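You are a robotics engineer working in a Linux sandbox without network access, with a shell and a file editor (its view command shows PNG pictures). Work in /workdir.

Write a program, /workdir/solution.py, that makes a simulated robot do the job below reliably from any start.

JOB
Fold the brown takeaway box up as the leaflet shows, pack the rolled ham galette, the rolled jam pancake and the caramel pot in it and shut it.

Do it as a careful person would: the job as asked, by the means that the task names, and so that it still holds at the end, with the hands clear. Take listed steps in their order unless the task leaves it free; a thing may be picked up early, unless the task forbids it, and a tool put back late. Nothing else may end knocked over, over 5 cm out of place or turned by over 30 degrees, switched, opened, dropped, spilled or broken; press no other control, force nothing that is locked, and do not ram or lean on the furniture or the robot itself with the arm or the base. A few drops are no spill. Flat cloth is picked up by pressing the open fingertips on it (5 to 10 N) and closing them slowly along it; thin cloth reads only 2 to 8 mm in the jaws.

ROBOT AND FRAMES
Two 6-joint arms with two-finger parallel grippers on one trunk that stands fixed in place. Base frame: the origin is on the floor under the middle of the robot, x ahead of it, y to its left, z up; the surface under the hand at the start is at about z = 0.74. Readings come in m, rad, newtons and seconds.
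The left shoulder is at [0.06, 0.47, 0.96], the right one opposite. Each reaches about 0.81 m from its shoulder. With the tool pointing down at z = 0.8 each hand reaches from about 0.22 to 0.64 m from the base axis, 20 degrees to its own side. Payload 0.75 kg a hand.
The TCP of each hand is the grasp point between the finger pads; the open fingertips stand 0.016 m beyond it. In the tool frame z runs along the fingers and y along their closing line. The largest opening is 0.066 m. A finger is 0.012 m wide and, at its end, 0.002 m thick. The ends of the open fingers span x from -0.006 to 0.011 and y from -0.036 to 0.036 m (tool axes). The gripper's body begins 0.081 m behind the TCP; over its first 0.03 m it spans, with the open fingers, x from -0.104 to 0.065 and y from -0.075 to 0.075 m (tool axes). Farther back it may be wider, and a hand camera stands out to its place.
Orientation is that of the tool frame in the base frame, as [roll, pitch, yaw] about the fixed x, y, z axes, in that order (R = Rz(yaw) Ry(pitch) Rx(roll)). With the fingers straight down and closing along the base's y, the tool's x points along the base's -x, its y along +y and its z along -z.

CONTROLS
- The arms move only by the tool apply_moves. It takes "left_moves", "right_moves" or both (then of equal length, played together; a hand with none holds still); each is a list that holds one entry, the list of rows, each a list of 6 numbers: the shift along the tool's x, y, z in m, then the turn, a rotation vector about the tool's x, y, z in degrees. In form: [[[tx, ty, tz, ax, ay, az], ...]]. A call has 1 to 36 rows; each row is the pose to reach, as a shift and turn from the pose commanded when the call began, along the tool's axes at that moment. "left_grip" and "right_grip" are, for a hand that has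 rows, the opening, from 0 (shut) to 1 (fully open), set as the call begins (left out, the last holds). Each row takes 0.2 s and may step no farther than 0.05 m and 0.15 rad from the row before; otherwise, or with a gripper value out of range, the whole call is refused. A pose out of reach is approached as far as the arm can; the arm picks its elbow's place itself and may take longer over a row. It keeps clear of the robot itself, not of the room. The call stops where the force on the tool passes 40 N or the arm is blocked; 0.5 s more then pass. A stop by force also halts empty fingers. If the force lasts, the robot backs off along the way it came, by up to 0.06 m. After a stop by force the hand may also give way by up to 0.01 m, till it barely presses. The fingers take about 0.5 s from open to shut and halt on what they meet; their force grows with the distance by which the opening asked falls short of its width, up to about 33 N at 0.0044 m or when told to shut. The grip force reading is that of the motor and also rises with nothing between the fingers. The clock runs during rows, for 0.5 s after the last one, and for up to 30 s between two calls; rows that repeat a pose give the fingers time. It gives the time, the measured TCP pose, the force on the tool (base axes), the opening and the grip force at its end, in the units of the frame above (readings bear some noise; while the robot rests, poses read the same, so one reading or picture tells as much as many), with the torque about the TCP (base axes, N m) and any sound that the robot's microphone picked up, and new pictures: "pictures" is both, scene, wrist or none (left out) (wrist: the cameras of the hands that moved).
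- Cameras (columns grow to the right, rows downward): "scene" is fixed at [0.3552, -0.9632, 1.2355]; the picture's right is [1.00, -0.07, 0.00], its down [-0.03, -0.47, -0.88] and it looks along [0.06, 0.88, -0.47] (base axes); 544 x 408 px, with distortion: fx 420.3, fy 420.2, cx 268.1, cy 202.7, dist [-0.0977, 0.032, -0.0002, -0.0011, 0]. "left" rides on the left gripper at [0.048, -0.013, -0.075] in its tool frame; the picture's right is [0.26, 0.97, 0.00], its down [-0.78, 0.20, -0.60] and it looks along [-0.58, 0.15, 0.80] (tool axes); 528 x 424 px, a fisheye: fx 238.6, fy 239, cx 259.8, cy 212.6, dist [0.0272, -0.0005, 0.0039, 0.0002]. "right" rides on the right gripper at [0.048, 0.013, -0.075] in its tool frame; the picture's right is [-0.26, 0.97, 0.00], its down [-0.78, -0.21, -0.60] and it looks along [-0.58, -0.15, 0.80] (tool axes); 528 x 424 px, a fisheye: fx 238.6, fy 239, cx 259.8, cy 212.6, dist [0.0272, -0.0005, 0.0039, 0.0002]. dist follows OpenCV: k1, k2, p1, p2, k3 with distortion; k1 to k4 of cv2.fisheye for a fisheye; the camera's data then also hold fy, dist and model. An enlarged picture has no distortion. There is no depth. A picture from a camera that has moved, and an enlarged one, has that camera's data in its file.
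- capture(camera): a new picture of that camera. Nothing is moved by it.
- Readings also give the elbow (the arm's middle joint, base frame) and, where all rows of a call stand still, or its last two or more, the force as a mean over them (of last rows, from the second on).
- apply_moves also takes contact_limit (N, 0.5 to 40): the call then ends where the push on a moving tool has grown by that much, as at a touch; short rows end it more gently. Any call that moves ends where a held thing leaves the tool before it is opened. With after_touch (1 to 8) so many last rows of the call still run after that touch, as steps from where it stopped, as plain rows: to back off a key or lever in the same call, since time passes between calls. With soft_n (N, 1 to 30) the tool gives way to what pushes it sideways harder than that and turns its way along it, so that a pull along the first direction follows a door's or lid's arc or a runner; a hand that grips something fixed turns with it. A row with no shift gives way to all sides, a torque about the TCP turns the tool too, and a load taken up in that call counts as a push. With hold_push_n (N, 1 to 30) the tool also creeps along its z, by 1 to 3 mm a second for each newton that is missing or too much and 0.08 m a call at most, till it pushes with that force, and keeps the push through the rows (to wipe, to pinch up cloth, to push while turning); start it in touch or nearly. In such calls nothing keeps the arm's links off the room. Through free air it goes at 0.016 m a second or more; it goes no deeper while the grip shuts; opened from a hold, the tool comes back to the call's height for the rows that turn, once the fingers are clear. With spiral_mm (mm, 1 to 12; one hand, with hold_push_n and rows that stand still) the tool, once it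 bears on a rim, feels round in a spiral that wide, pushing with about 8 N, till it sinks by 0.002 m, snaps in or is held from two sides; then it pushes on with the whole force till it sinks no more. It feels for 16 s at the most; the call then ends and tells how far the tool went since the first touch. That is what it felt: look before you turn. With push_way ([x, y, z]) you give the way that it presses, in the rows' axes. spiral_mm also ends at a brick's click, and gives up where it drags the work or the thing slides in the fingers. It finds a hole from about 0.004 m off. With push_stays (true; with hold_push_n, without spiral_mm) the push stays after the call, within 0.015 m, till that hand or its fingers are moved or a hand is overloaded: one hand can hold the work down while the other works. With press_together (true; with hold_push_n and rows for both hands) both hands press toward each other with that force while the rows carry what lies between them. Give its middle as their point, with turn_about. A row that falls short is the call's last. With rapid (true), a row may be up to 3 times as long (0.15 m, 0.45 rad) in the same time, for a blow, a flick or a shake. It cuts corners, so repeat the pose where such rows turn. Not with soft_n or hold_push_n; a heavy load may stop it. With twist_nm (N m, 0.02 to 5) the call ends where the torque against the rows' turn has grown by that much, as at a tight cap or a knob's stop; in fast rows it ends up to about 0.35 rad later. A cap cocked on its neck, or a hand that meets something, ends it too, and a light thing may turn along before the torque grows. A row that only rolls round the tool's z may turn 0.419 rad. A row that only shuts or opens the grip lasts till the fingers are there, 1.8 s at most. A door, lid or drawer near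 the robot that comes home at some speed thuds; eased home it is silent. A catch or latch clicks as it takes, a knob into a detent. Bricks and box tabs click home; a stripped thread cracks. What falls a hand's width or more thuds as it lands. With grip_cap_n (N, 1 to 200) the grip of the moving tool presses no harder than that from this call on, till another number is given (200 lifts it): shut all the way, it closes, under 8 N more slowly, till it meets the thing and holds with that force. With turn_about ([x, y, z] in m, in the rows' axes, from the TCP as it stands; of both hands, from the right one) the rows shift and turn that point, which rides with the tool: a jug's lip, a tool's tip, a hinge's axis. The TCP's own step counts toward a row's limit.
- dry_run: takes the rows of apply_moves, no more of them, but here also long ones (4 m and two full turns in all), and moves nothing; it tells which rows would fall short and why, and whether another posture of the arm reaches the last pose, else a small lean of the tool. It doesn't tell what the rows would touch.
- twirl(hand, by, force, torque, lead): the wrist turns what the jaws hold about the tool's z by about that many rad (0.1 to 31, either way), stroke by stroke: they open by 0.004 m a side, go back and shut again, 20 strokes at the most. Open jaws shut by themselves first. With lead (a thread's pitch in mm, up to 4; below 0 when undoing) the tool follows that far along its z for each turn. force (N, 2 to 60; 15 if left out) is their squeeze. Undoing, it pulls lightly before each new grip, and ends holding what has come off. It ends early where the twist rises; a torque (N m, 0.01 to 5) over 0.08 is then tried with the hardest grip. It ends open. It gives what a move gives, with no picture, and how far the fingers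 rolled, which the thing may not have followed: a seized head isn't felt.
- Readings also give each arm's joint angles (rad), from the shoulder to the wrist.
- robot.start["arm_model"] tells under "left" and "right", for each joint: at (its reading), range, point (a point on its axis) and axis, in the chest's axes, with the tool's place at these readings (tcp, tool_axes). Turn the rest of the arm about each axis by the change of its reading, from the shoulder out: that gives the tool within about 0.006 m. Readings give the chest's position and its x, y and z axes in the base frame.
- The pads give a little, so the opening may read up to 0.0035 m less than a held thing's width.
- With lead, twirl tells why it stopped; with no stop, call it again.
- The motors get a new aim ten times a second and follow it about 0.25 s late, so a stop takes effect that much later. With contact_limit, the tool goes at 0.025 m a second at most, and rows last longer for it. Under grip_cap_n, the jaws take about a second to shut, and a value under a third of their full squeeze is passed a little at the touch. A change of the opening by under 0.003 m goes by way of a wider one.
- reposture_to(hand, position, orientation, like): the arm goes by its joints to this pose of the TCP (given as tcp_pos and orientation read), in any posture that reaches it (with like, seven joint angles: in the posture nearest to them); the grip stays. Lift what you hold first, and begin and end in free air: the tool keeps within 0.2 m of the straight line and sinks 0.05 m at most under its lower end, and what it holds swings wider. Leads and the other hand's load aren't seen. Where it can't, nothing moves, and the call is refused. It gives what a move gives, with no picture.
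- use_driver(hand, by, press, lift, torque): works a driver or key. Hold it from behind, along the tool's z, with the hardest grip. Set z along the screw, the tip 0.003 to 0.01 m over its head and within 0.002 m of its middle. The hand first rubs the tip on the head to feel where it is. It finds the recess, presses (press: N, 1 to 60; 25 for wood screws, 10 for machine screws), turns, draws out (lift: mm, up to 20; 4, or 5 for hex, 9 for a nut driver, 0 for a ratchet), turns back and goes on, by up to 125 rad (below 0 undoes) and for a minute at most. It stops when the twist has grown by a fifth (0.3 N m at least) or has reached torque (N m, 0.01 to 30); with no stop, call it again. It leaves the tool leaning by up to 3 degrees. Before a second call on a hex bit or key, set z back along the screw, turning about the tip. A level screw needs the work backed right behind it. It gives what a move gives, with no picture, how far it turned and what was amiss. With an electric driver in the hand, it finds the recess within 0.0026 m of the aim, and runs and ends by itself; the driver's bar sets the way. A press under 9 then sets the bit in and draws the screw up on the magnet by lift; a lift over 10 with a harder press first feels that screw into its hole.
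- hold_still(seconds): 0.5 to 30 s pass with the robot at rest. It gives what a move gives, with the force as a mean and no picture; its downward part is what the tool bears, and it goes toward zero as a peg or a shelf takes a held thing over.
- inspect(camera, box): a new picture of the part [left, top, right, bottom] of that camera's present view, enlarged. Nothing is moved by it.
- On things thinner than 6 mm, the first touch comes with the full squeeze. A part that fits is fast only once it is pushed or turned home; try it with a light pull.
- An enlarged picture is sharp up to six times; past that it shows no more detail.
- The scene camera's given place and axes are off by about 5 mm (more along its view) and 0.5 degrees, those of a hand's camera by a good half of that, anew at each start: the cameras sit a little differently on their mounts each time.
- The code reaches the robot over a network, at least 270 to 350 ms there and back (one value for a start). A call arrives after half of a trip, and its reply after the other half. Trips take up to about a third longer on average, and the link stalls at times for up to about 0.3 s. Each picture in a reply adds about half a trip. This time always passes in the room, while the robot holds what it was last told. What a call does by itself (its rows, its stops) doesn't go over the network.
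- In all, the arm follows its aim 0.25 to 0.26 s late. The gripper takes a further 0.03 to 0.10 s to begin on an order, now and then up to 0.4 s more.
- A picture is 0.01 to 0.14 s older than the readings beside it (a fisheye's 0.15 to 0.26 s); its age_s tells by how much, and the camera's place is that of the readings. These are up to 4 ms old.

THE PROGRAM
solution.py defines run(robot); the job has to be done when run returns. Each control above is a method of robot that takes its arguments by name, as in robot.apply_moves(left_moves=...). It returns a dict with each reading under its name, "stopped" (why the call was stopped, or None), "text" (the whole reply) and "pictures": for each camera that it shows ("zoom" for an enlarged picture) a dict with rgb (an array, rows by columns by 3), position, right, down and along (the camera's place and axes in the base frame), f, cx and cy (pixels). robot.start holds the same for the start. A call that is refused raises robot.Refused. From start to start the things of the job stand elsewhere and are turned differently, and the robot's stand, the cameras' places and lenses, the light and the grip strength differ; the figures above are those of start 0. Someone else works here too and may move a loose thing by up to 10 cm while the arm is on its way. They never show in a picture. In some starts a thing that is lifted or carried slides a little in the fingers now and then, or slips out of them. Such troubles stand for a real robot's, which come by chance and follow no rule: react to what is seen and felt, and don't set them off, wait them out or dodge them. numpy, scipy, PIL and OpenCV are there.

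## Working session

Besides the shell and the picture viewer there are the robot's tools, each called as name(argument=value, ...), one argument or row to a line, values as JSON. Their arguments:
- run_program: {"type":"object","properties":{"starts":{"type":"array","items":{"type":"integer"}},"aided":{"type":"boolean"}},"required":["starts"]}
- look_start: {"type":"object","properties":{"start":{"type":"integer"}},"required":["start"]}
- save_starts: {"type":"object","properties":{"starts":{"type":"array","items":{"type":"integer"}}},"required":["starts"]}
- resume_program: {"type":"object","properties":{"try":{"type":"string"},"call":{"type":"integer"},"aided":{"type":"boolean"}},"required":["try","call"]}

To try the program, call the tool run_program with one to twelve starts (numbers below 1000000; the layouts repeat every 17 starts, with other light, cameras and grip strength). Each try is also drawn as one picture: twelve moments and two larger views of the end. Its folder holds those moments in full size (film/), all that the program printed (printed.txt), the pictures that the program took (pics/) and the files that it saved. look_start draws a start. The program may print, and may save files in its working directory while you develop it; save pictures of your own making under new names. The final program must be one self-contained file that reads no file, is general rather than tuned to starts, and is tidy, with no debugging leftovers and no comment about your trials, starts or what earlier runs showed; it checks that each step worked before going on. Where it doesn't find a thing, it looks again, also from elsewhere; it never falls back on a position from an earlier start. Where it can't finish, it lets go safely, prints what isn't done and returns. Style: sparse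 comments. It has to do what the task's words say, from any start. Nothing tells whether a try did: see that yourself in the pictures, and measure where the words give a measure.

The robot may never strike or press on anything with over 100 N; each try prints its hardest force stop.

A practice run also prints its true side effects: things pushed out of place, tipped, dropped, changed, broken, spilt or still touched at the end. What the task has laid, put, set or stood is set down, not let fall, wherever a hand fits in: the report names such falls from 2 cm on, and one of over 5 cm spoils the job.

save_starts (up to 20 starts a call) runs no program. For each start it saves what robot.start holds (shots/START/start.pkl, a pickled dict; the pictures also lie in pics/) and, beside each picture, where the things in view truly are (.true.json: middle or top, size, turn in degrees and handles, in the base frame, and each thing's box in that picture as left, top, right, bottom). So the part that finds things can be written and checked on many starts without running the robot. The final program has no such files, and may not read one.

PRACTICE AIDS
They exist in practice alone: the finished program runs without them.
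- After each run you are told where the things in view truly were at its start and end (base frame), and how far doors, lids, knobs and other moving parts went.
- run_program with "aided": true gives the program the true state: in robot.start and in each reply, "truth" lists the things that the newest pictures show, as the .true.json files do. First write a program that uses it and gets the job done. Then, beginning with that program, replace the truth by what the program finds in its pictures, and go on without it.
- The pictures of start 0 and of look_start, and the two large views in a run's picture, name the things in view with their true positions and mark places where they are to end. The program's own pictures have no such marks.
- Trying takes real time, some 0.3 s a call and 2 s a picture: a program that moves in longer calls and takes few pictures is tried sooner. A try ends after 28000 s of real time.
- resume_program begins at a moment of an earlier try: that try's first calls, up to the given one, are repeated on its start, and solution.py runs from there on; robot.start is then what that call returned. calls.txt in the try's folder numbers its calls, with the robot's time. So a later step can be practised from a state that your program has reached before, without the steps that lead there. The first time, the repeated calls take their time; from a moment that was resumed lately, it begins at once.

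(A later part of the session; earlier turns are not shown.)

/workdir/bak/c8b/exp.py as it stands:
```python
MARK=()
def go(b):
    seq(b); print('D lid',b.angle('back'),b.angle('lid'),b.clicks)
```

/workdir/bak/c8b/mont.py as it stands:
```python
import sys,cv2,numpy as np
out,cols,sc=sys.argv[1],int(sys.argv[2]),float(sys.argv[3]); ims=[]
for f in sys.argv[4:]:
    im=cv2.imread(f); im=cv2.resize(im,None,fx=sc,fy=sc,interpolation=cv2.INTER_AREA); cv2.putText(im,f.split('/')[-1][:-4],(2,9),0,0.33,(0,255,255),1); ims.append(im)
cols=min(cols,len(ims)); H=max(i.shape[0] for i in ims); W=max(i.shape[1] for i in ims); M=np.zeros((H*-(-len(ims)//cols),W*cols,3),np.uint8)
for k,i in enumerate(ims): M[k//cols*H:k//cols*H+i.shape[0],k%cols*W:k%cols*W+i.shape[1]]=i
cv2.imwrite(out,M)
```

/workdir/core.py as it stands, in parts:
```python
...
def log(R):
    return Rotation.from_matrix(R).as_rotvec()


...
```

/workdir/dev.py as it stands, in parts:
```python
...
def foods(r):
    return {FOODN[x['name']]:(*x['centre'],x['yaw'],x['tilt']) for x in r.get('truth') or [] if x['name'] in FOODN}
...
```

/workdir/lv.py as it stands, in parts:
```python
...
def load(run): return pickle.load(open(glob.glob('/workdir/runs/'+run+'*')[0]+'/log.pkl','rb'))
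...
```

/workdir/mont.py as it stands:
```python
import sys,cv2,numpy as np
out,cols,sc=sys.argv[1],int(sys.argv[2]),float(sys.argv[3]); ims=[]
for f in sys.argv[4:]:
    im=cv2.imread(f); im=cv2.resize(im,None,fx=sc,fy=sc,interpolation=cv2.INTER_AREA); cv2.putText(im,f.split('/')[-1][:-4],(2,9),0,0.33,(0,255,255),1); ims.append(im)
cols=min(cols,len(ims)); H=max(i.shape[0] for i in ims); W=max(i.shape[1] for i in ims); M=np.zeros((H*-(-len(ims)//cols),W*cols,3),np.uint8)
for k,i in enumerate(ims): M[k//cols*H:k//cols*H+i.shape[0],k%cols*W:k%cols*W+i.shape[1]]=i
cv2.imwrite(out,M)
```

```bash
cd /workdir && ls runs/087_start57/film; python3 - <<'EOF'
import pickle
exec(open('/workdir/off.py').read()); exec(open('/workdir/dev.py').read())
L=pickle.load(open('/workdir/runs/087_start57/log.pkl','rb'))
for n,name,k,r,st,w in L:
    if 400<=n<=406: print(n,name,round(r['time'],1),r.get('left_finger_force'),r.get('heard'),foods(r).get('pot'),len(k.get('left_moves',[[]])[0]),r.get('left_tcp_pos'))
    if n==403: print(np.round(np.array(k['left_moves'][0][:10])*[1e3,1e3,1e3,1,1,1]).astype(int).tolist())
EOF
python3 mont.py /tmp/m.png 3 0.75 runs/087_start57/pics/{448,452,459,479,482,489}_left.png
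```

```text
00_0s.png
01_44s.png
02_82s.png
03_144s.png
04_203s.png
05_251s.png
06_353s.png
07_435s.png
08_601s.png
09_828s.png
10_926s.png
11_1042s.png
400 apply_moves 905.7 9.7 None (0.526, 0.144, 0.749, 11.0, 0) 5 [0.5138, 0.1388, 0.761]
401 apply_moves 907.1 10.1 None (0.522, 0.146, 0.761, 10.0, 1) 3 [0.5107, 0.1411, 0.7732]Traceback (most recent call last):
  File "<stdin>", line 5, in <module>
KeyError: 'time'
```

View /tmp/m.png

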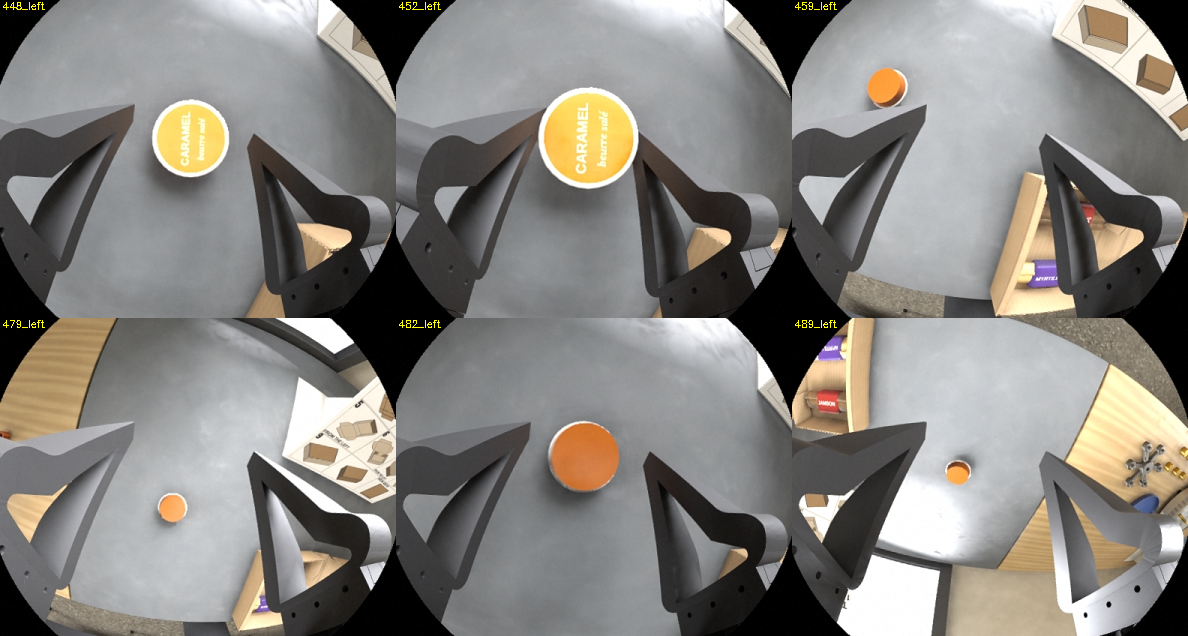

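```bash
cd /workdir && ls && wc -l *.py && cmp solution.py bak/final_080.py && echo same; cat exp.py; cat fin.sh mk.sh
```

```text
bak
bb.sh
bench.py
bshow.py
cal.pkl
calib.pkl
chk.py
core.py
cv.py
dev.py
ex.py
exp.py
fb.py
fin.sh
flat.py
food.py
hold.py
job.py
kin.py
l2.sh
last.sh
lg.py
lib0.py
lv.py
mk.sh
mo.py
mont.py
o.sh
off.py
peek.py
pics
rect0.py
runs
s.sh
shots
sight.py
solution.py
start0
steps.py
stiff.py
sub.py
t.py
t2.py
t3.py
t4.py
t5.py
t6.py
t7.py
t8.py
t9.py
vis.py
watch.py
z.sh
    20 bench.py
     9 bshow.py
    11 chk.py
   303 core.py
    11 cv.py
   172 dev.py
    11 ex.py
     3 exp.py
    13 fb.py
    32 flat.py
   278 food.py
     7 hold.py
   233 job.py
    25 kin.py
    13 lg.py
    43 lib0.py
    17 lv.py
    14 mo.py
     7 mont.py
    21 off.py
     3 peek.py
    19 rect0.py
   326 sight.py
  1675 solution.py
   393 steps.py
    25 stiff.py
     2 sub.py
    19 t.py
    11 t2.py
    13 t3.py
    17 t4.py
     8 t5.py
    14 t6.py
    16 t7.py
    17 t8.py
    16 t9.py
    24 vis.py
   202 watch.py
  4043 total
same
MARK=()
def go(b):
    b.resume('076_start57',351); seq(b,'fill')
cd /workdir; cat core.py sight.py watch.py steps.py food.py job.py | grep -v '^ *self\.mark(\|^ *print("D' | python3 -c "
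import sys,re
s=sys.stdin.read(); s=re.sub(r'except Stopped as why:(\n +(self.withdraw|end =))',r'except Stopped:\1',s); open('solution.py','w').write(s)"
python3 -c "import solution"; python3 -m pyflakes solution.py 2>/dev/null; wc -l solution.py
cd /workdir; cat core.py sight.py watch.py steps.py food.py job.py dev.py exp.py > solution.py; DRY="${1:-[12]}" python3 -c "import solution; solution.dry()" 2>&1 | grep -E '!!|   q |Error|Failed|solution.py", line |^D ' | cut -c1-200
```

```bash
cd /workdir && cat food.py
```

```text
def placed(place, pose, height=0.0, tilt=0.0):
    """A tool pose given in the frame of a thing that lies at this place."""
    B = rz(place[2]) @ rx(tilt)
    return np.array([*place[:2], TABLE + height]) + B @ pose[0], B @ pose[1]


def grasp(offset, lean, jaws):
    R = tool(jaws, lean)
    return np.array([offset, 0, 3.5 + 5 * np.sin(rad(lean))]) / 1000 - R @ TIP, R


def wrap(angle, period=2 * np.pi):
    return (angle + period / 2) % period - period / 2


def aligned(name, place, like):
    return np.append(place[:2], like[2] + (name != "pot") * wrap(place[2] - like[2], np.pi))


def alike(place, other, tolerance):
    return place is not None and np.linalg.norm((place - other) * [1, 1, 0.06]) < tolerance


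class Packer(Folder):
    """Moves the food with the left hand."""

    def __init__(self, robot):
        super().__init__(robot)
        self.regrips = []

    def find_food(self, names, views=()):
        """Looks from one place after the other (x, y, jaw bearing, lean) till each of these things has been seen."""
        lookouts = [(0.36, 0.24, 90, 0), (0.6, 0.24, 270, -32), (0.36, 0.04, 90, 0), (0.5, 0.32, 0, 0),
                    (0.33, 0.26, 0, 0), (0.45, 0.1, -70, -20), (0.42, 0.12, 160, 0)]
        views, newest = list(views), views
        while True:
            for some in filter(None, (newest, views)):
                mosaic = Mosaic(some, self.shape, (0.16, -0.3), (0.84, 0.56))
                places = {name: mosaic.find(name, *self.food.get(name, [])[2:]) for name in names}
                self.food.update({name: place for name, place in places.items() if place is not None})
                names = [name for name in names if places[name] is None]
            if not names:
                return mosaic
            if not lookouts:
                raise Failed(f"the {names[0]} was not found")
            x, y, *posture = lookouts.pop(0)
            self.rise("left", 150)
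            self.swing({"left": (np.array([x, y, TABLE + 0.22]), tool(*posture))}, grip={"left": OPENING}, wait=1)
            newest = [self.look("left")]
            views += newest

    def spot(self, name, place, lift=0.0):
        """Where the left camera sees the thing round this place, if it does."""
        seen = Mosaic([self.look("left")], self.shape, place[:2] - 0.17, place[:2] + 0.17, lift).find(name, place[2])
        return seen if seen is None else aligned(name, seen, place)

    def look_again(self, name):
        """Whether the thing still lies where it was thought to."""
        old, arm = self.food[name], self.arms["left"]
        new = self.spot(name, old)
        if new is None:
            pose = arm.pose(arm.aim)
            self.find_food([name])
            self.swing({"left": pose})
            new = aligned(name, self.food[name], old)
        self.food[name] = new
        return alike(new, old, 0.012)

    def obstacles(self, but):
        things = [food_points(name, place) for name, place in self.food.items() if name != but]
        return KDTree(np.vstack([*things, card_points(self.shape), box_points(self.shape)[:, 1]]))

    def fits(self, pose, width, obstacles):
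        arm = self.arms["left"]
        q = arm.solve(*pose)
        if arm.room(q) < 0.04 or q[4] < 0.12:
            return False
        *centres, radii = arm.balls(q, width).T
        above_platform = np.hypot(np.maximum(centres[0] - 0.185, 0), np.maximum(centres[2] - 0.845, 0))
        return ((obstacles.query(np.transpose(centres))[0] - radii).min() > -0.002 and (above_platform > radii).all()
                and (centres[2] - radii)[2 * len(FINGER):].min() > TABLE + 0.012)

    def stretch(self, pose):
        arm = self.arms["left"]
        return 1000 * max(np.linalg.norm(pose[0] - arm.tool * pose[1][:, 2] - arm.shoulder) - 0.55, 0)

    def grasps(self, name, obstacles):
        """The ways to take the thing, best first: cost, turn of the thing's frame, and the tool's pose in that frame."""
        turns, offsets = (range(0, 360, 15), [0]) if name == "pot" else ((0, 180), (0, 15, 30, 42))
        stages = (0, OPENING), (0, 2 * FOODS[name][1]), (0.09, OPENING)
        for offset, lean in sorted(product(offsets, range(0, 57, 8)), key=sum):
            for turn, jaws in product(rad(turns), (90, 270)):
                place, hold = self.food[name] + [0, 0, turn], grasp(offset - 0.1 * lean, lean, jaws)
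                if all(self.fits(placed(place, hold, z), width, obstacles) for z, width in stages):
                    yield offset + lean + self.stretch(placed(place, hold)), turn, hold

    def plan(self, name, goals):
        """How to bring the thing to the first of the goals (place, height, tilt) that the arm can serve."""
        obstacles = self.obstacles(name)
        grasps = list(islice(self.grasps(name, obstacles), 200))
        width = 2 * FOODS[name][1] + 0.005
        for place, height, tilt in goals:
            options = []
            for (cost, turn, hold), half in product(grasps, (0, np.pi)):
                begin = self.food[name] + [0, 0, turn]
                way = wrap(place[2] + half - begin[2])
                end = np.array([*place[:2], begin[2] + way])
                options.append((cost + 5 * abs(way) + self.stretch(placed(end, hold)), turn, hold, begin, end))
            for _, turn, hold, begin, end in sorted(options, key=lambda option: option[0]):
                lean = tilt * np.cos(end[2] - place[2])
                if (self.fits(placed(end, hold, height, lean), width, obstacles)
                        and all(self.fits(placed(p, hold, 0.08), width, obstacles) for p in np.linspace(begin, end, 40))):
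                    return turn, hold, end, height, lean

    def follow_box(self, *places):
        """Measures the box anew; its contents and the given places move along with it."""
        before, inside = self.box, list(filter(self.packed, FOODS))
        self.locate()
        moved = lambda place: rz(self.box[2] - before[2]) @ (place - before) + self.box
        self.food.update({name: moved(self.food[name]) for name in inside})
        return list(map(moved, places))

    def slide(self, name, place, lift):
        """By how much the carried thing has slid along the pads, beyond what does no harm."""
        seen = self.spot(name, place, lift)
        if alike(seen, place, 0.022):
            along = rz(place[2]) @ U
            distance = (seen - place) @ along
            return along * (distance - np.clip(distance, -0.006, 0.006))
        if seen is not None or name != "pot" and self.regrips.count(name) < 2:
            self.regrips.append(name)
            raise Stopped(f"the {name} is not held well")
        return 0

    def reach_for(self, name, turn, hold):
        """Brings the open fingers down to just above the thing; tells whether it is still there."""
        pose = lambda z: placed(self.food[name] + [0, 0, turn], hold, z)
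        self.rise("left", 100)
        for _ in range(2):
            self.swing({"left": pose(0.09)}, grip={"left": OPENING}, wait=1)
            if not self.look_again(name):
                return False
            self.move({"left": pose(0.028)}, free=True, wait=1)
            if alike(self.spot(name, self.food[name]), self.food[name], 0.018):
                break
        return True

    def carry(self, name, turn, hold, end, height, tilt):
        h, size = "left", 2 * FOODS[name][1]
        holding = lambda: self.width(h) > size - 0.022
        if not self.reach_for(name, turn, hold):
            return
        begin = self.food[name] + [0, 0, turn]
        way, things = np.linspace(begin, end, 10), self.obstacles(name).data
        passed = KDTree(np.vstack([food_points(name, p) for p in way])[:, :2]).query(things[:, :2])[0] < 0.02
        lift = things[passed, 2].max(initial=TABLE) - TABLE + 0.016
        self.move({h: [placed(begin, hold, z) for z in (0.004, 0)]}, step=0.008)
        self.move({h: placed(begin, hold)}, grip={h: 0}, grip_cap_n=12, wait=4)
        self.mark("gripped", h)
        clear = 0.014
        try:
            if not holding():
                raise Stopped(f"the {name} was missed")
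            self.move({h: placed(begin, hold, clear)}, carrying=True, wait=2)
            self.slide(name, begin, clear)
            clear = lift + 0.005
            path = [placed(p, hold, lift, t) for p, t in zip(way, np.linspace(0, tilt, 10))]
            self.move({h: path}, carrying=True, free=True)
            if height:
                end, = self.follow_box(end)
            grip = end - self.slide(name, way[-1], lift)
            self.mark("over", h)
            self.move({h: [placed(grip, hold, z, tilt) for z in (lift, height + 0.008, height + 0.002, height)]},
                      carrying=True, step=0.01)
        except Stopped as why:
            print("D carry stop", why)
            end = np.append(self.arms[h].tip()[:2], end[2])
            if holding():
                end = begin
                self.rise(h, 1000 * clear + 4)
                self.move({h: [placed(begin, hold, z) for z in (clear, 0.008, 0)]}, step=0.012)
        self.mark("down", h)
        self.food[name] = end
        self.move({h: self.arms[h].pose(self.arms[h].aim)}, grip={h: size + 0.007}, grip_cap_n=200, wait=2)
        self.rise(h, 95)
        self.rise(h, 115, grip={h: OPENING}, wait=1)
        self.look_again(name)

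    def rake(self, name):
        """Hooks the shut fingers behind the nearer end of a thing that is out of reach and draws it in."""
        h, place, obstacles = "left", self.food[name], self.obstacles(name)
        half, wide, height = FOODS[name]
        home = unit((self.arms[h].shoulder - [*place[:2], 0]) * [1, 1, 0]) @ rz(place[2])
        pull = home if name == "pot" else V * np.sign(home[1])
        hook = U * np.sign(home[0]) * (half - wide) - pull * (wide + 0.016) + UP * height / 2
        stroke = 0.03 * UP, 0 * UP, 0.04 * pull, 0.04 * pull + 0.05 * home
        for lean in range(28, 57, 4):
            R = rz(np.arctan2(home[1], home[0])) @ tool(270, lean)
            path = [placed(place, (hook + d - R @ TIP, R)) for d in stroke]
            if all(self.fits(pose, 0, obstacles) for pose in path[:3]):
                self.rise(h, 100)
                self.swing({h: (path[0][0] - 0.08 * path[0][1][:, 2], path[0][1])}, grip={h: 0})
                self.move({h: path}, step=0.008)
                self.mark("raked", h)
                self.rise(h, 130, grip={h: OPENING}, wait=1)
                return self.look_again(name)
        raise Failed(f"the {name} is out of reach")

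    def nudge(self, name):
        """Pushes in the end of a thing that has come to rest on the box's rim."""
        arm, points = self.arms["left"], self.local(food_points(name, self.food[name]))[:, :2]
        end = points[np.argsort((np.abs(points) - [94, 80]).max(1))[-14:]].mean(0)
        goal = np.clip(end, -np.array([76, 60]), [76, 60])
        start = end + 40 * unit(end - goal)
        stroke = (*start, 110), (*start, 62), (*goal, 62), (*goal, 115)
        for lean in range(0, 46, 15):
            path = [self.at(p, tool(90, -lean / 2, lean)) for p in stroke]
            if min(arm.room(arm.solve(p, R)) for p, R, _ in path) > 0.1:
                break
        self.rise("left", 110)
        self.swing({"left": path[0]}, grip={"left": 0})
        self.move({"left": path}, step=0.008)
        self.rise("left", 115, grip={"left": OPENING}, wait=2)
        self.follow_box()
        self.look_again(name)

    def gap(self, name, spot):
        """Distance to the other food if the thing lay at this spot."""
        others = np.vstack([food_points(n, p) for n, p in self.food.items() if n != name])
        return KDTree(others[:, :2]).query(food_points(name, spot)[:, :2])[0].min()

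    def park(self, name, taken, limit):
        """Lays the thing on bare table within easy reach, clear of the taken points and of the other food."""
        here = self.food[name]
        far = lambda spot: np.linalg.norm(spot[:2] - self.arms["left"].shoulder[:2])
        grid = product(np.arange(0.28, 0.62, 0.015), np.arange(0.09, 0.4, 0.015), rad(range(0, 180, 30)))
        spots = [np.array(spot) for spot in grid if far(spot) < limit]
        effort = lambda spot: np.linalg.norm(spot[:2] - here[:2]) + 0.02 * abs(wrap(spot[2] - here[2], np.pi))
        spots.sort(key=lambda spot: effort(spot) + 2 * max(far(spot), 0.52))

        def free(spot, room):
            points = food_points(name, spot)[:, :2]
            return (self.table.query(points)[0].max() < 0.004 and taken.query(points)[0].min() > 0.022
                    and self.gap(name, spot) > room)

        plan = self.plan(name, islice(((spot, 0, 0) for room in (0.04, 0.025) for spot in spots if free(spot, room)), 30))
        if plan:
            self.carry(name, *plan)
        else:
            self.rake(name)

    def clear_table(self, taken):
        for _ in range(12):
            names = [n for n, place in self.food.items() if taken.query(food_points(n, place)[:, :2])[0].min() < 0.015]
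            if not names:
                return
            self.park(names[0], taken, 0.6)
        raise Failed("the food could not be moved out of the way")

    def packed(self, name):
        u, v, _ = self.local(food_points(name, self.food[name])).T
        return np.abs(u).max() < 98 and -90 < v.min() and v.max() < 83

    def pack(self, name):
        """One move of the thing: into the box, or else to a place from where that can be done."""
        side = {"galette": 1, "pancake": -1, "pot": 0}[name]
        grid = product(range(-51, 52, 17), [-4] if side else range(-45, 46, 15))
        goals = [(rz(self.box[2]) @ (u / 1000, v / 1000, np.pi / 2 * abs(side)) + self.box, 0.003 + abs(side * u) / 17000,
                  -abs(side) * rad(u / 5)) for u, v in sorted(grid, key=lambda p: np.hypot(p[0] - 51 * side, p[1]))]
        plan = self.plan(name, [goal for goal in goals if self.gap(name, goal[0]) > 0.002] or goals)
        if plan:
            self.carry(name, *plan)
        elif np.abs(self.local(self.food[name])[:2]).max() < 95:
            self.nudge(name)
        else:
            self.park(name, KDTree(card_points(self.shape)[:, :2] + [0, 0.025]), 0.53)
```

```bash
cd /workdir && cat sight.py
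```

```text
U, V = np.eye(3)[:2]
TABLE = 0.74
rad = np.radians


def blank():
    """Parent, hinge distance, direction and outline of each panel of the flat box (mm; v points to its front)."""
    def whole(*half):
        return list(half) + [(-u, v) for u, v in half[::-1]]

    panels = {
        "floor": (None, 0, V, whole((94, -84), (94, 84))),
        "front": ("floor", 84, V, whole((95.5, 84), (95.5, 137.3))),
        "rim": ("front", 137.3, V, whole((91, 137.3), (91, 144))),
        "inner": ("rim", 144, V, whole((91, 144), (88, 195), (70, 195), (68.5, 198), (35.5, 198), (34, 195))),
        "back": ("floor", 84, -V, whole((94, -84), (94, -136.9))),
        "lid": ("back", 136.9, -V, whole((90, -136.9), (90, -294))),
        "tuck": ("lid", 294, -V, whole((84, -294), (73, -338))),
    }
    ear = [(97, 80.7), (144.5, 80.7), (144.5, 121), (135, 140), (97, 140)]
    wing = [(89.4, -140), (97, -143), (108, -150), (118, -161), (127, -175), (134, -190), (134, -269), (89.4, -287)]
    for s in (1, -1):
        panels["side", s] = "floor", 94, s * U, np.multiply([(94, -80.7), (147, -80.7), (147, 80.7), (94, 80.7)], (s, 1))
        panels["wing", s] = "lid", 89.4, s * U, np.multiply(wing, (s, 1))
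        for e in (1, -1):
            panels["ear", s, e] = ("side", s), 80.7, e * V, np.multiply(ear, (s, e))
    return panels


def border(corners, step=5.0):
    """Points along an outline, on the card's lower and upper face, and which of them lie clear of its corners."""
    corners = np.array(corners, float)
    points, clear = [], []
    for a, b in zip(corners, np.roll(corners, -1, 0)):
        n = max(round(np.linalg.norm(b - a) / step), 1)
        points += list(np.linspace(a, b, n, endpoint=False))
        clear += [i > 0 for i in range(n)]
    return np.array([[(u, v, 0), (u, v, 3)] for u, v in points]) / 1000, np.array(clear)


PANELS = blank()
BORDERS = {name: border(panel[3]) for name, panel in PANELS.items()}
# The shape of the box is a vector: position (3), rotation vector (3), then the angle of each hinge in degrees.
SLOT = {name: 5 + i for i, name in enumerate(PANELS)}
OWNER = np.concatenate([[SLOT[name]] * len(b[0]) for name, b in BORDERS.items()])
STRAIGHT = np.concatenate([b[1] for b in BORDERS.values()])
FLAT = [0, 1, 5]
PLATFORM = border([(178, -620), (178, 620), (-100, 620), (-100, -620)], 25)[0][:, 0]


def panel_frames(shape):
    frames = {"floor": (rot(shape[3:6]), shape[:3])}
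    for name, (parent, hinge, way, _) in list(PANELS.items())[1:]:
        R, p = frames[parent]
        turn = rot(np.array([way[1], -way[0], 0]) * rad(shape[SLOT[name]]))
        pivot = (hinge * way + 1.5 * UP) / 1000
        frames[name] = R @ turn, p + R @ (pivot - turn @ pivot)
    return frames


def box_points(shape):
    return np.concatenate([BORDERS[name][0] @ R.T + p for name, (R, p) in panel_frames(shape).items()])


def sample(image, uv):
    flat = np.resize(uv.astype(np.float32), (uv.size // 2048 + 1, 1024, 2))
    values = cv2.remap(image, flat, None, cv2.INTER_LINEAR)
    return values.reshape(-1, *image.shape[2:])[:uv.size // 2].reshape(uv.shape[:-1] + image.shape[2:])


class View:
    """A picture of a hand camera, with the part of it that the robot itself leaves free."""

    def __init__(self, reply, hand, arms):
        self.lens = picture = reply["pictures"][hand]
        self.arm, self.q = arms[hand], arms[hand].q
        p, R = read_pose(reply, hand)
        self.mount = R.T @ (picture["position"] - p), R.T @ frame(picture["along"], np.array(picture["down"]))
        self.p, self.R = self.place()
        self.rgb = cv2.GaussianBlur(picture["rgb"].astype(np.float32), (0, 0), 0.8)
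        rows, columns = np.indices(self.rgb.shape[:2])
        free = (np.hypot(columns - picture["cx"], rows - picture["cy"]) < 1.05 * picture["f"]).astype(np.uint8)
        for h, arm in arms.items():
            for ball in arm.balls(arm.q, reply[h + "_gripper_width"])[:2 * len(FINGER) if h == hand else None]:
                self.cover(free, ball[:3], ball[3] + (0.004 if h == hand else 0.008))
        for height in np.linspace(0.768, 0.832, 9):
            cv2.fillPoly(free, [self.pixels(PLATFORM + height * UP).astype(np.int32)], 0)
        self.free = free.astype(np.float32)
        if self.arm.grey is None:
            self.arm.grey = self.table_colour()
        self.rgb *= self.arm.grey.mean() / self.arm.grey
        red, green, blue = np.moveaxis(self.rgb, -1, 0)
        # Card is told by its warm colour, which fades to white where the picture is burnt out.
        glare = np.clip((green / max(np.percentile(green[free > 0], 99.5), 215) - 0.86) / 0.1, 0, 1)
        warmth = np.maximum(red - blue, np.minimum((red - blue) * (1 + glare), 70))
        self.tints = np.dstack([warmth, np.maximum(warmth, 70 * glare)])
        self.card = np.clip((warmth - 20 - 0.12 * blue) / 12, glare - 1, 1) * self.free

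    def place(self, cal=None):
        cal = self.arm.cal if cal is None else cal
        p, R = self.arm.pose(self.q, cal)
        return p + R @ (self.mount[0] + cal[9:12]), R @ self.mount[1] @ rot(cal[6:9])

    def pixels(self, points):
        P, lens = (points - self.p) @ self.R, self.lens
        r = np.hypot(P[..., 0], P[..., 1]) + 1e-12
        angle = np.arctan2(r, P[..., 2])
        gain = angle * np.polyval([*lens["dist"][::-1], 1], np.minimum(angle, 1.2) ** 2) / r
        return P[..., :2] * gain[..., None] * [lens["f"], lens["fy"]] + [lens["cx"], lens["cy"]]

    def table_colour(self):
        uv = self.pixels(np.mgrid[0.26:0.54:0.01, -0.4:0.3:0.01, 0:1].reshape(3, -1).T + TABLE * UP)
        seen = sample(self.rgb, uv)[sample(self.free, uv) > 0.9]
        brown = (seen[:, 0] - seen[:, 2]) / (seen.sum(1) + 1)
        return np.median(seen[np.abs(brown - np.percentile(brown, 12)) < 0.015], 0)

    def cover(self, mask, centre, radius):
        ring = np.exp(1j * np.linspace(0, 2 * np.pi, 12, endpoint=False))
        across = frame(centre - self.p, self.R[:, 1] + 0.1)[:, :2]
        rim = self.pixels(centre + radius * np.column_stack([ring.real, ring.imag]) @ across.T)
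        if (centre - self.p) @ self.R[:, 2] > -radius:
            cv2.fillPoly(mask, [rim.astype(np.int32)], 0)

    def hide(self, points):
        outline = cv2.convexHull(self.pixels(points).astype(np.int32))
        for layer in (self.free, self.card):
            cv2.fillPoly(layer, [outline], 0)
            cv2.polylines(layer, [outline], True, 0, 5)

    def silhouette(self, uv):
        mask = np.zeros(self.free.shape, np.uint8)
        for panel in np.split((uv * 16).astype(np.int32), np.flatnonzero(np.diff(OWNER)) + 1):
            for face in (0, 1):
                cv2.fillPoly(mask, [np.ascontiguousarray(panel[:, face])], 1, shift=4)
        return mask

    def overlap(self, points):
        mask = self.silhouette(self.pixels(points))
        return cv2.mean(self.card, mask)[0] * cv2.countNonZero(mask)

    def edges(self, points, reach):
        """For the points on the box's silhouette: their index, outward normal, and the card's edge found along it."""
        uv = self.pixels(points)
        mask = cv2.morphologyEx(self.silhouette(uv), cv2.MORPH_CLOSE, np.ones((7, 7), np.uint8)).astype(np.float32)
        i = np.tile(np.flatnonzero(STRAIGHT), 2)
        normal = (uv[i] - uv[i - 1]).mean(1)[:, ::-1] * np.repeat([[1, -1], [-1, 1]], len(i) // 2, 0)
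        length = np.linalg.norm(normal, axis=1)
        normal /= length[:, None] + 1e-9
        face = (((uv[i, 1] - uv[i, 0]) * normal).sum(1) > 0).astype(int)
        line = lambda steps: uv[i, face][:, None] + np.reshape(steps, (-1, np.shape(steps)[-1], 1)) * normal[:, None]
        keep = (sample(mask, line([2, 4, 6])).max(1) < 0.3) & (sample(self.free, line([-3, 3])).min(1) > 0.9)
        keep &= length > 1
        i, face, normal = i[keep], face[keep], normal[keep]
        steps = np.arange(-reach - 1.5, reach + 1.6, 0.5)
        tints = lambda shift: sample(self.tints, line(steps + shift))
        drop = (tints(-1) - tints(1)).max(2)
        likely = (tints(-3) > np.maximum(2 * tints(3.5), 18)).any(2)
        likely &= (drop > 4) & (drop >= np.roll(drop, 1, 1)) & (drop >= np.roll(drop, -1, 1))
        k = (drop * likely / (1 + (steps / reach) ** 2))[:, 1:-1].argmax(1) + 1
        a, b, c = (drop[np.arange(len(k)), k + j] for j in (-1, 0, 1))
        found = likely[np.arange(len(k)), k]
        offset = steps[k] + 0.25 * np.clip((a - c) / (a - 2 * b + c - 1e-6), -1, 1)
        return (i, face), normal, line(offset[:, None])[:, 0], found


class Fit:
    """Bends a guess of the box's shape, good to `sigma`, to the edges in the views; each camera may be off by `play`."""

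    def __init__(self, views, shape, sigma, play=(0, 0, 0)):
        guess, sigma = np.append(shape, np.zeros(3 * len(views))), np.append(sigma, np.tile(play, len(views)))
        points = lambda x: box_points(x) + x[len(shape):].reshape(-1, 1, 1, 3)
        x, loose = guess, np.flatnonzero(sigma)
        nudges = np.diag(sigma)[loose]
        for reach in (20, 14, 9, 6, 4, 3):
            matches = [view.edges(P, reach) for view, P in zip(views, points(x))]
            found = np.concatenate([m[3] for m in matches])

            def misses(x):
                return np.concatenate([((view.pixels(P[index]) - edge) * normal).sum(1)
                                       for view, P, (index, normal, edge, _) in zip(views, points(x), matches)])

            miss = misses(x)
            J = np.column_stack([(misses(x + 1e-3 * n) - miss) * 1e3 for n in nudges])
            for _ in range(4):
                weight = found / (1 + (3 * miss / reach) ** 2) ** 2 / reach
                H = J.T @ (J * weight[:, None]) + np.eye(len(loose))
                pull = J.T @ (weight * miss) + (x - guess)[loose] / sigma[loose]
                x = x - np.linalg.solve(H, pull) @ nudges
                miss = misses(x)
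        self.shape = x[:len(shape)]
        self.covariance = nudges.T @ np.linalg.inv(H) @ nudges
        self.hit = found & (np.abs(miss) < 1.5)
        self.share = self.hit.sum() / max(len(self.hit), 40)
        self.merit = sum(map(View.overlap, views, points(x))) * (1 + self.share)


def coverage(views, shape):
    points = box_points(shape)
    return sum(view.overlap(points) for view in views)


def card_points(shape):
    """Points spread over the panels."""
    grid = np.mgrid[-140:141:14.0, -332:200:14].reshape(2, -1).T
    return np.array([R[:, :2] @ g / 1000 + p for name, (R, p) in panel_frames(shape).items() for g in grid
                     if cv2.pointPolygonTest(np.float32(PANELS[name][3]), g, False) > 0])


def search(views, guess, dx, dy, turn):
    """The place within these bounds of the guess where the box covers most card and least lies round it."""
    inside = card_points(np.append(np.zeros(6), guess[6:]))
    grid = np.mgrid[-0.2:0.2:0.016, -0.4:0.26:0.016, 0:1].reshape(3, -1).T
    gap = np.linalg.norm(grid[:, None, :2] - inside[:, :2], axis=2).min(1)
    points = np.vstack([inside, grid[(gap > 0.018) & (gap < 0.042)]])
    signs = np.where(np.arange(len(points)) < len(inside), 1, -1)
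    shifts = np.mgrid[-dx:dx + 1e-6:0.015, -dy:dy + 1e-6:0.015, 0:1].reshape(3, -1).T + guess[:3]
    best = []
    for yaw in guess[5] + rad(np.arange(-turn, turn + 1, 6)):
        placed = shifts[:, None] + points @ rz(yaw).T
        score = sum(sample(view.card, view.pixels(placed)) @ signs for view in views)
        best.append((score.max(), *shifts[score.argmax()], 0, 0, yaw))
    return np.append(max(best)[1:], guess[6:])


def calibrate(arms, views, fits):
    """Solves both arms' calibration from the poses of the flat blank; gives its shape and each view's misfit."""
    spread = np.tile(np.repeat([0.1, 0.1, 0.006, 0.003, 0.03, 0.02], 3), 2)
    weights = []
    for view, fit in zip(views, fits):
        wobble = np.diag(np.repeat([0.0005, 0.003], 3))
        wobble[:3, 3:] = 0.003 * np.cross(np.eye(3), fit.shape[:3] - view.p).T
        weights.append(np.linalg.cholesky(np.linalg.inv(0.4 * fit.covariance[:6, :6] + wobble @ wobble.T)).T)

    def misfits(x):
        rows = []
        for view, fit, W in zip(views, fits, weights):
            p, R = view.place(x[3:].reshape(2, -1)[HANDS.index(view.arm.hand)])
            M = view.R @ R.T
            rows.append(W @ (np.append(view.p + M @ ([*x[:2], TABLE] - p), log(M @ rz(x[2]))) - fit.shape[:6]))
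        return np.array(rows)

    x = np.concatenate([np.median([fit.shape[FLAT] for fit in fits], 0), *(arms[h].cal for h in HANDS)])
    x = least_squares(lambda x: np.append(misfits(x), x[3:] / spread), x, loss="soft_l1", ftol=1e-4, x_scale="jac").x
    for h, cal in zip(HANDS, x[3:].reshape(2, -1)):
        arms[h].cal = cal
    return np.append([*x[:2], TABLE, 0, 0, x[2]], np.zeros(len(PANELS) - 1)), np.linalg.norm(misfits(x), axis=1)


# half length, half width and height (m)
FOODS = {"galette": (0.064, 0.0215, 0.024), "pancake": (0.064, 0.0215, 0.024), "pot": (0.025, 0.025, 0.018)}
CELL = 0.002


def food_points(name, place):
    half, wide, height = FOODS[name]
    grid = np.mgrid[-half:half:complex(0, half // 0.004), -wide:wide:7j, height:1].reshape(3, -1).T
    if name == "pot":
        grid = grid[np.hypot(grid[:, 0], grid[:, 1]) < 1.1 * wide]
    return grid @ rz(place[2]).T + [*place[:2], TABLE]


class Mosaic:
    """The table as seen from above, blended from several views."""

    def __init__(self, views, shape, low, high, lift=0.0):
        self.ground = TABLE + lift
        self.xy = np.moveaxis(np.mgrid[low[0]:high[0]:CELL, low[1]:high[1]:CELL], 0, -1)
        self.views = [(view, view.silhouette(view.pixels(box_points(shape)))) for view in views]

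    def blend(self, height):
        """Red, green and blue at this height, how much of it is the box, and whether it was seen."""
        points = np.dstack([self.xy, np.full(self.xy.shape[:2], self.ground + height)])
        total = 0
        for view, box in self.views:
            layers = sample(np.dstack([view.rgb, box]), view.pixels(points))
            steep = (view.p[2] - self.ground) / np.linalg.norm(points - view.p, axis=2)
            weight = sample(view.free, view.pixels(points)) ** 4 * steep ** 6 * (steep > 0.4) * (1.01 - layers[..., 3])
            total = total + np.dstack([layers, np.ones_like(weight)]) * weight[..., None]
        return *np.moveaxis(total[..., :4] / (total[..., 4:] + 1e-12), -1, 0), total[..., 4] > 1e-6

    def bare(self, food):
        """Where there is nothing on the table but the box and the food."""
        red, green, blue, box, seen = self.blend(0)
        grey = np.abs(red - blue) + np.abs(red + blue - 2 * green) < 25
        return seen & (grey | (box > 0.1) | (KDTree(food).query(self.xy)[0] < 0.025))

    def best(self, score):
        return self.xy[score >= score.max() - 0.01].mean(0), score.max()

    def roll(self, name, likely):
        """A roll is told by its paper band, red for the galette and purple for the pancake."""
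        red, green, blue, box, seen = self.blend(0.013)
        warmth = (red - blue) * (1 if name == "galette" else -1)
        band = np.clip(np.minimum((red + blue - 2 * green - 40) / 20, warmth / 10), -1, 1) * seen
        band = cv2.morphologyEx(band, cv2.MORPH_CLOSE, np.ones((7, 7)))
        ground = cv2.medianBlur(np.where(seen, green, green.sum() / (seen.sum() + 1)).clip(0, 255).astype(np.uint8), 61)
        dough = np.clip((np.maximum(red - blue, green - ground) - 25) / 15, -1, 1) * seen * (1 - box) + 0.6 * box
        offsets = np.moveaxis(np.mgrid[-35:36, -35:36], 0, -1) * CELL
        found = []
        for yaw in rad(np.arange(0, 180, 3)):
            along, across = np.moveaxis(np.abs(offsets @ rz(yaw)[:2, :2]), -1, 0)
            middle, whole = (np.clip(np.minimum(half - along, 0.021 - across) / 0.006 + 0.5, 0, 1) for half in (0.028, 0.064))
            paper = cv2.filter2D(band, -1, middle)
            score = (paper + cv2.filter2D(dough, -1, whole - middle)) / whole.sum()
            xy, top = self.best(np.where(paper > 0.5 * middle.sum(), score, -1))
            found.append((top - 0.1 * np.abs(np.sin(yaw - likely)).sum(), *xy, yaw))
        return np.array(max(found)[1:]) if max(found)[0] > 0.4 else None

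    def pot(self):
        """The pot is a white ring round an orange lid."""
        red, _, blue, _, seen = self.blend(0.019)

        def ring(image, radius):
            shifts = radius / CELL * np.exp(1j * rad(np.arange(0, 360, 20)))
            moves = [np.array([[1, 0, s.real], [0, 1, s.imag]]) for s in shifts]
            return np.array([cv2.warpAffine(image, M, image.shape[::-1]) for M in moves])

        white = np.clip((ring(blue, 0.0235) - ring(blue, 0.032)) / 60, -1, 1) * ring(seen * 1.0, 0.033)
        orange = np.clip((ring(red - blue, 0.016) - ring(red - blue, 0.025)) / 60, -1, 1) * ring(seen * 1.0, 0.026)
        xy, top = self.best((np.percentile(white, 30, 0) + np.percentile(orange, 30, 0) + white.mean(0) + orange.mean(0)) / 4)
        return np.append(xy, 0.0) if top > 0.55 else None

    def find(self, name, *yaw):
        return self.pot() if name == "pot" else self.roll(name, np.array(yaw))
```

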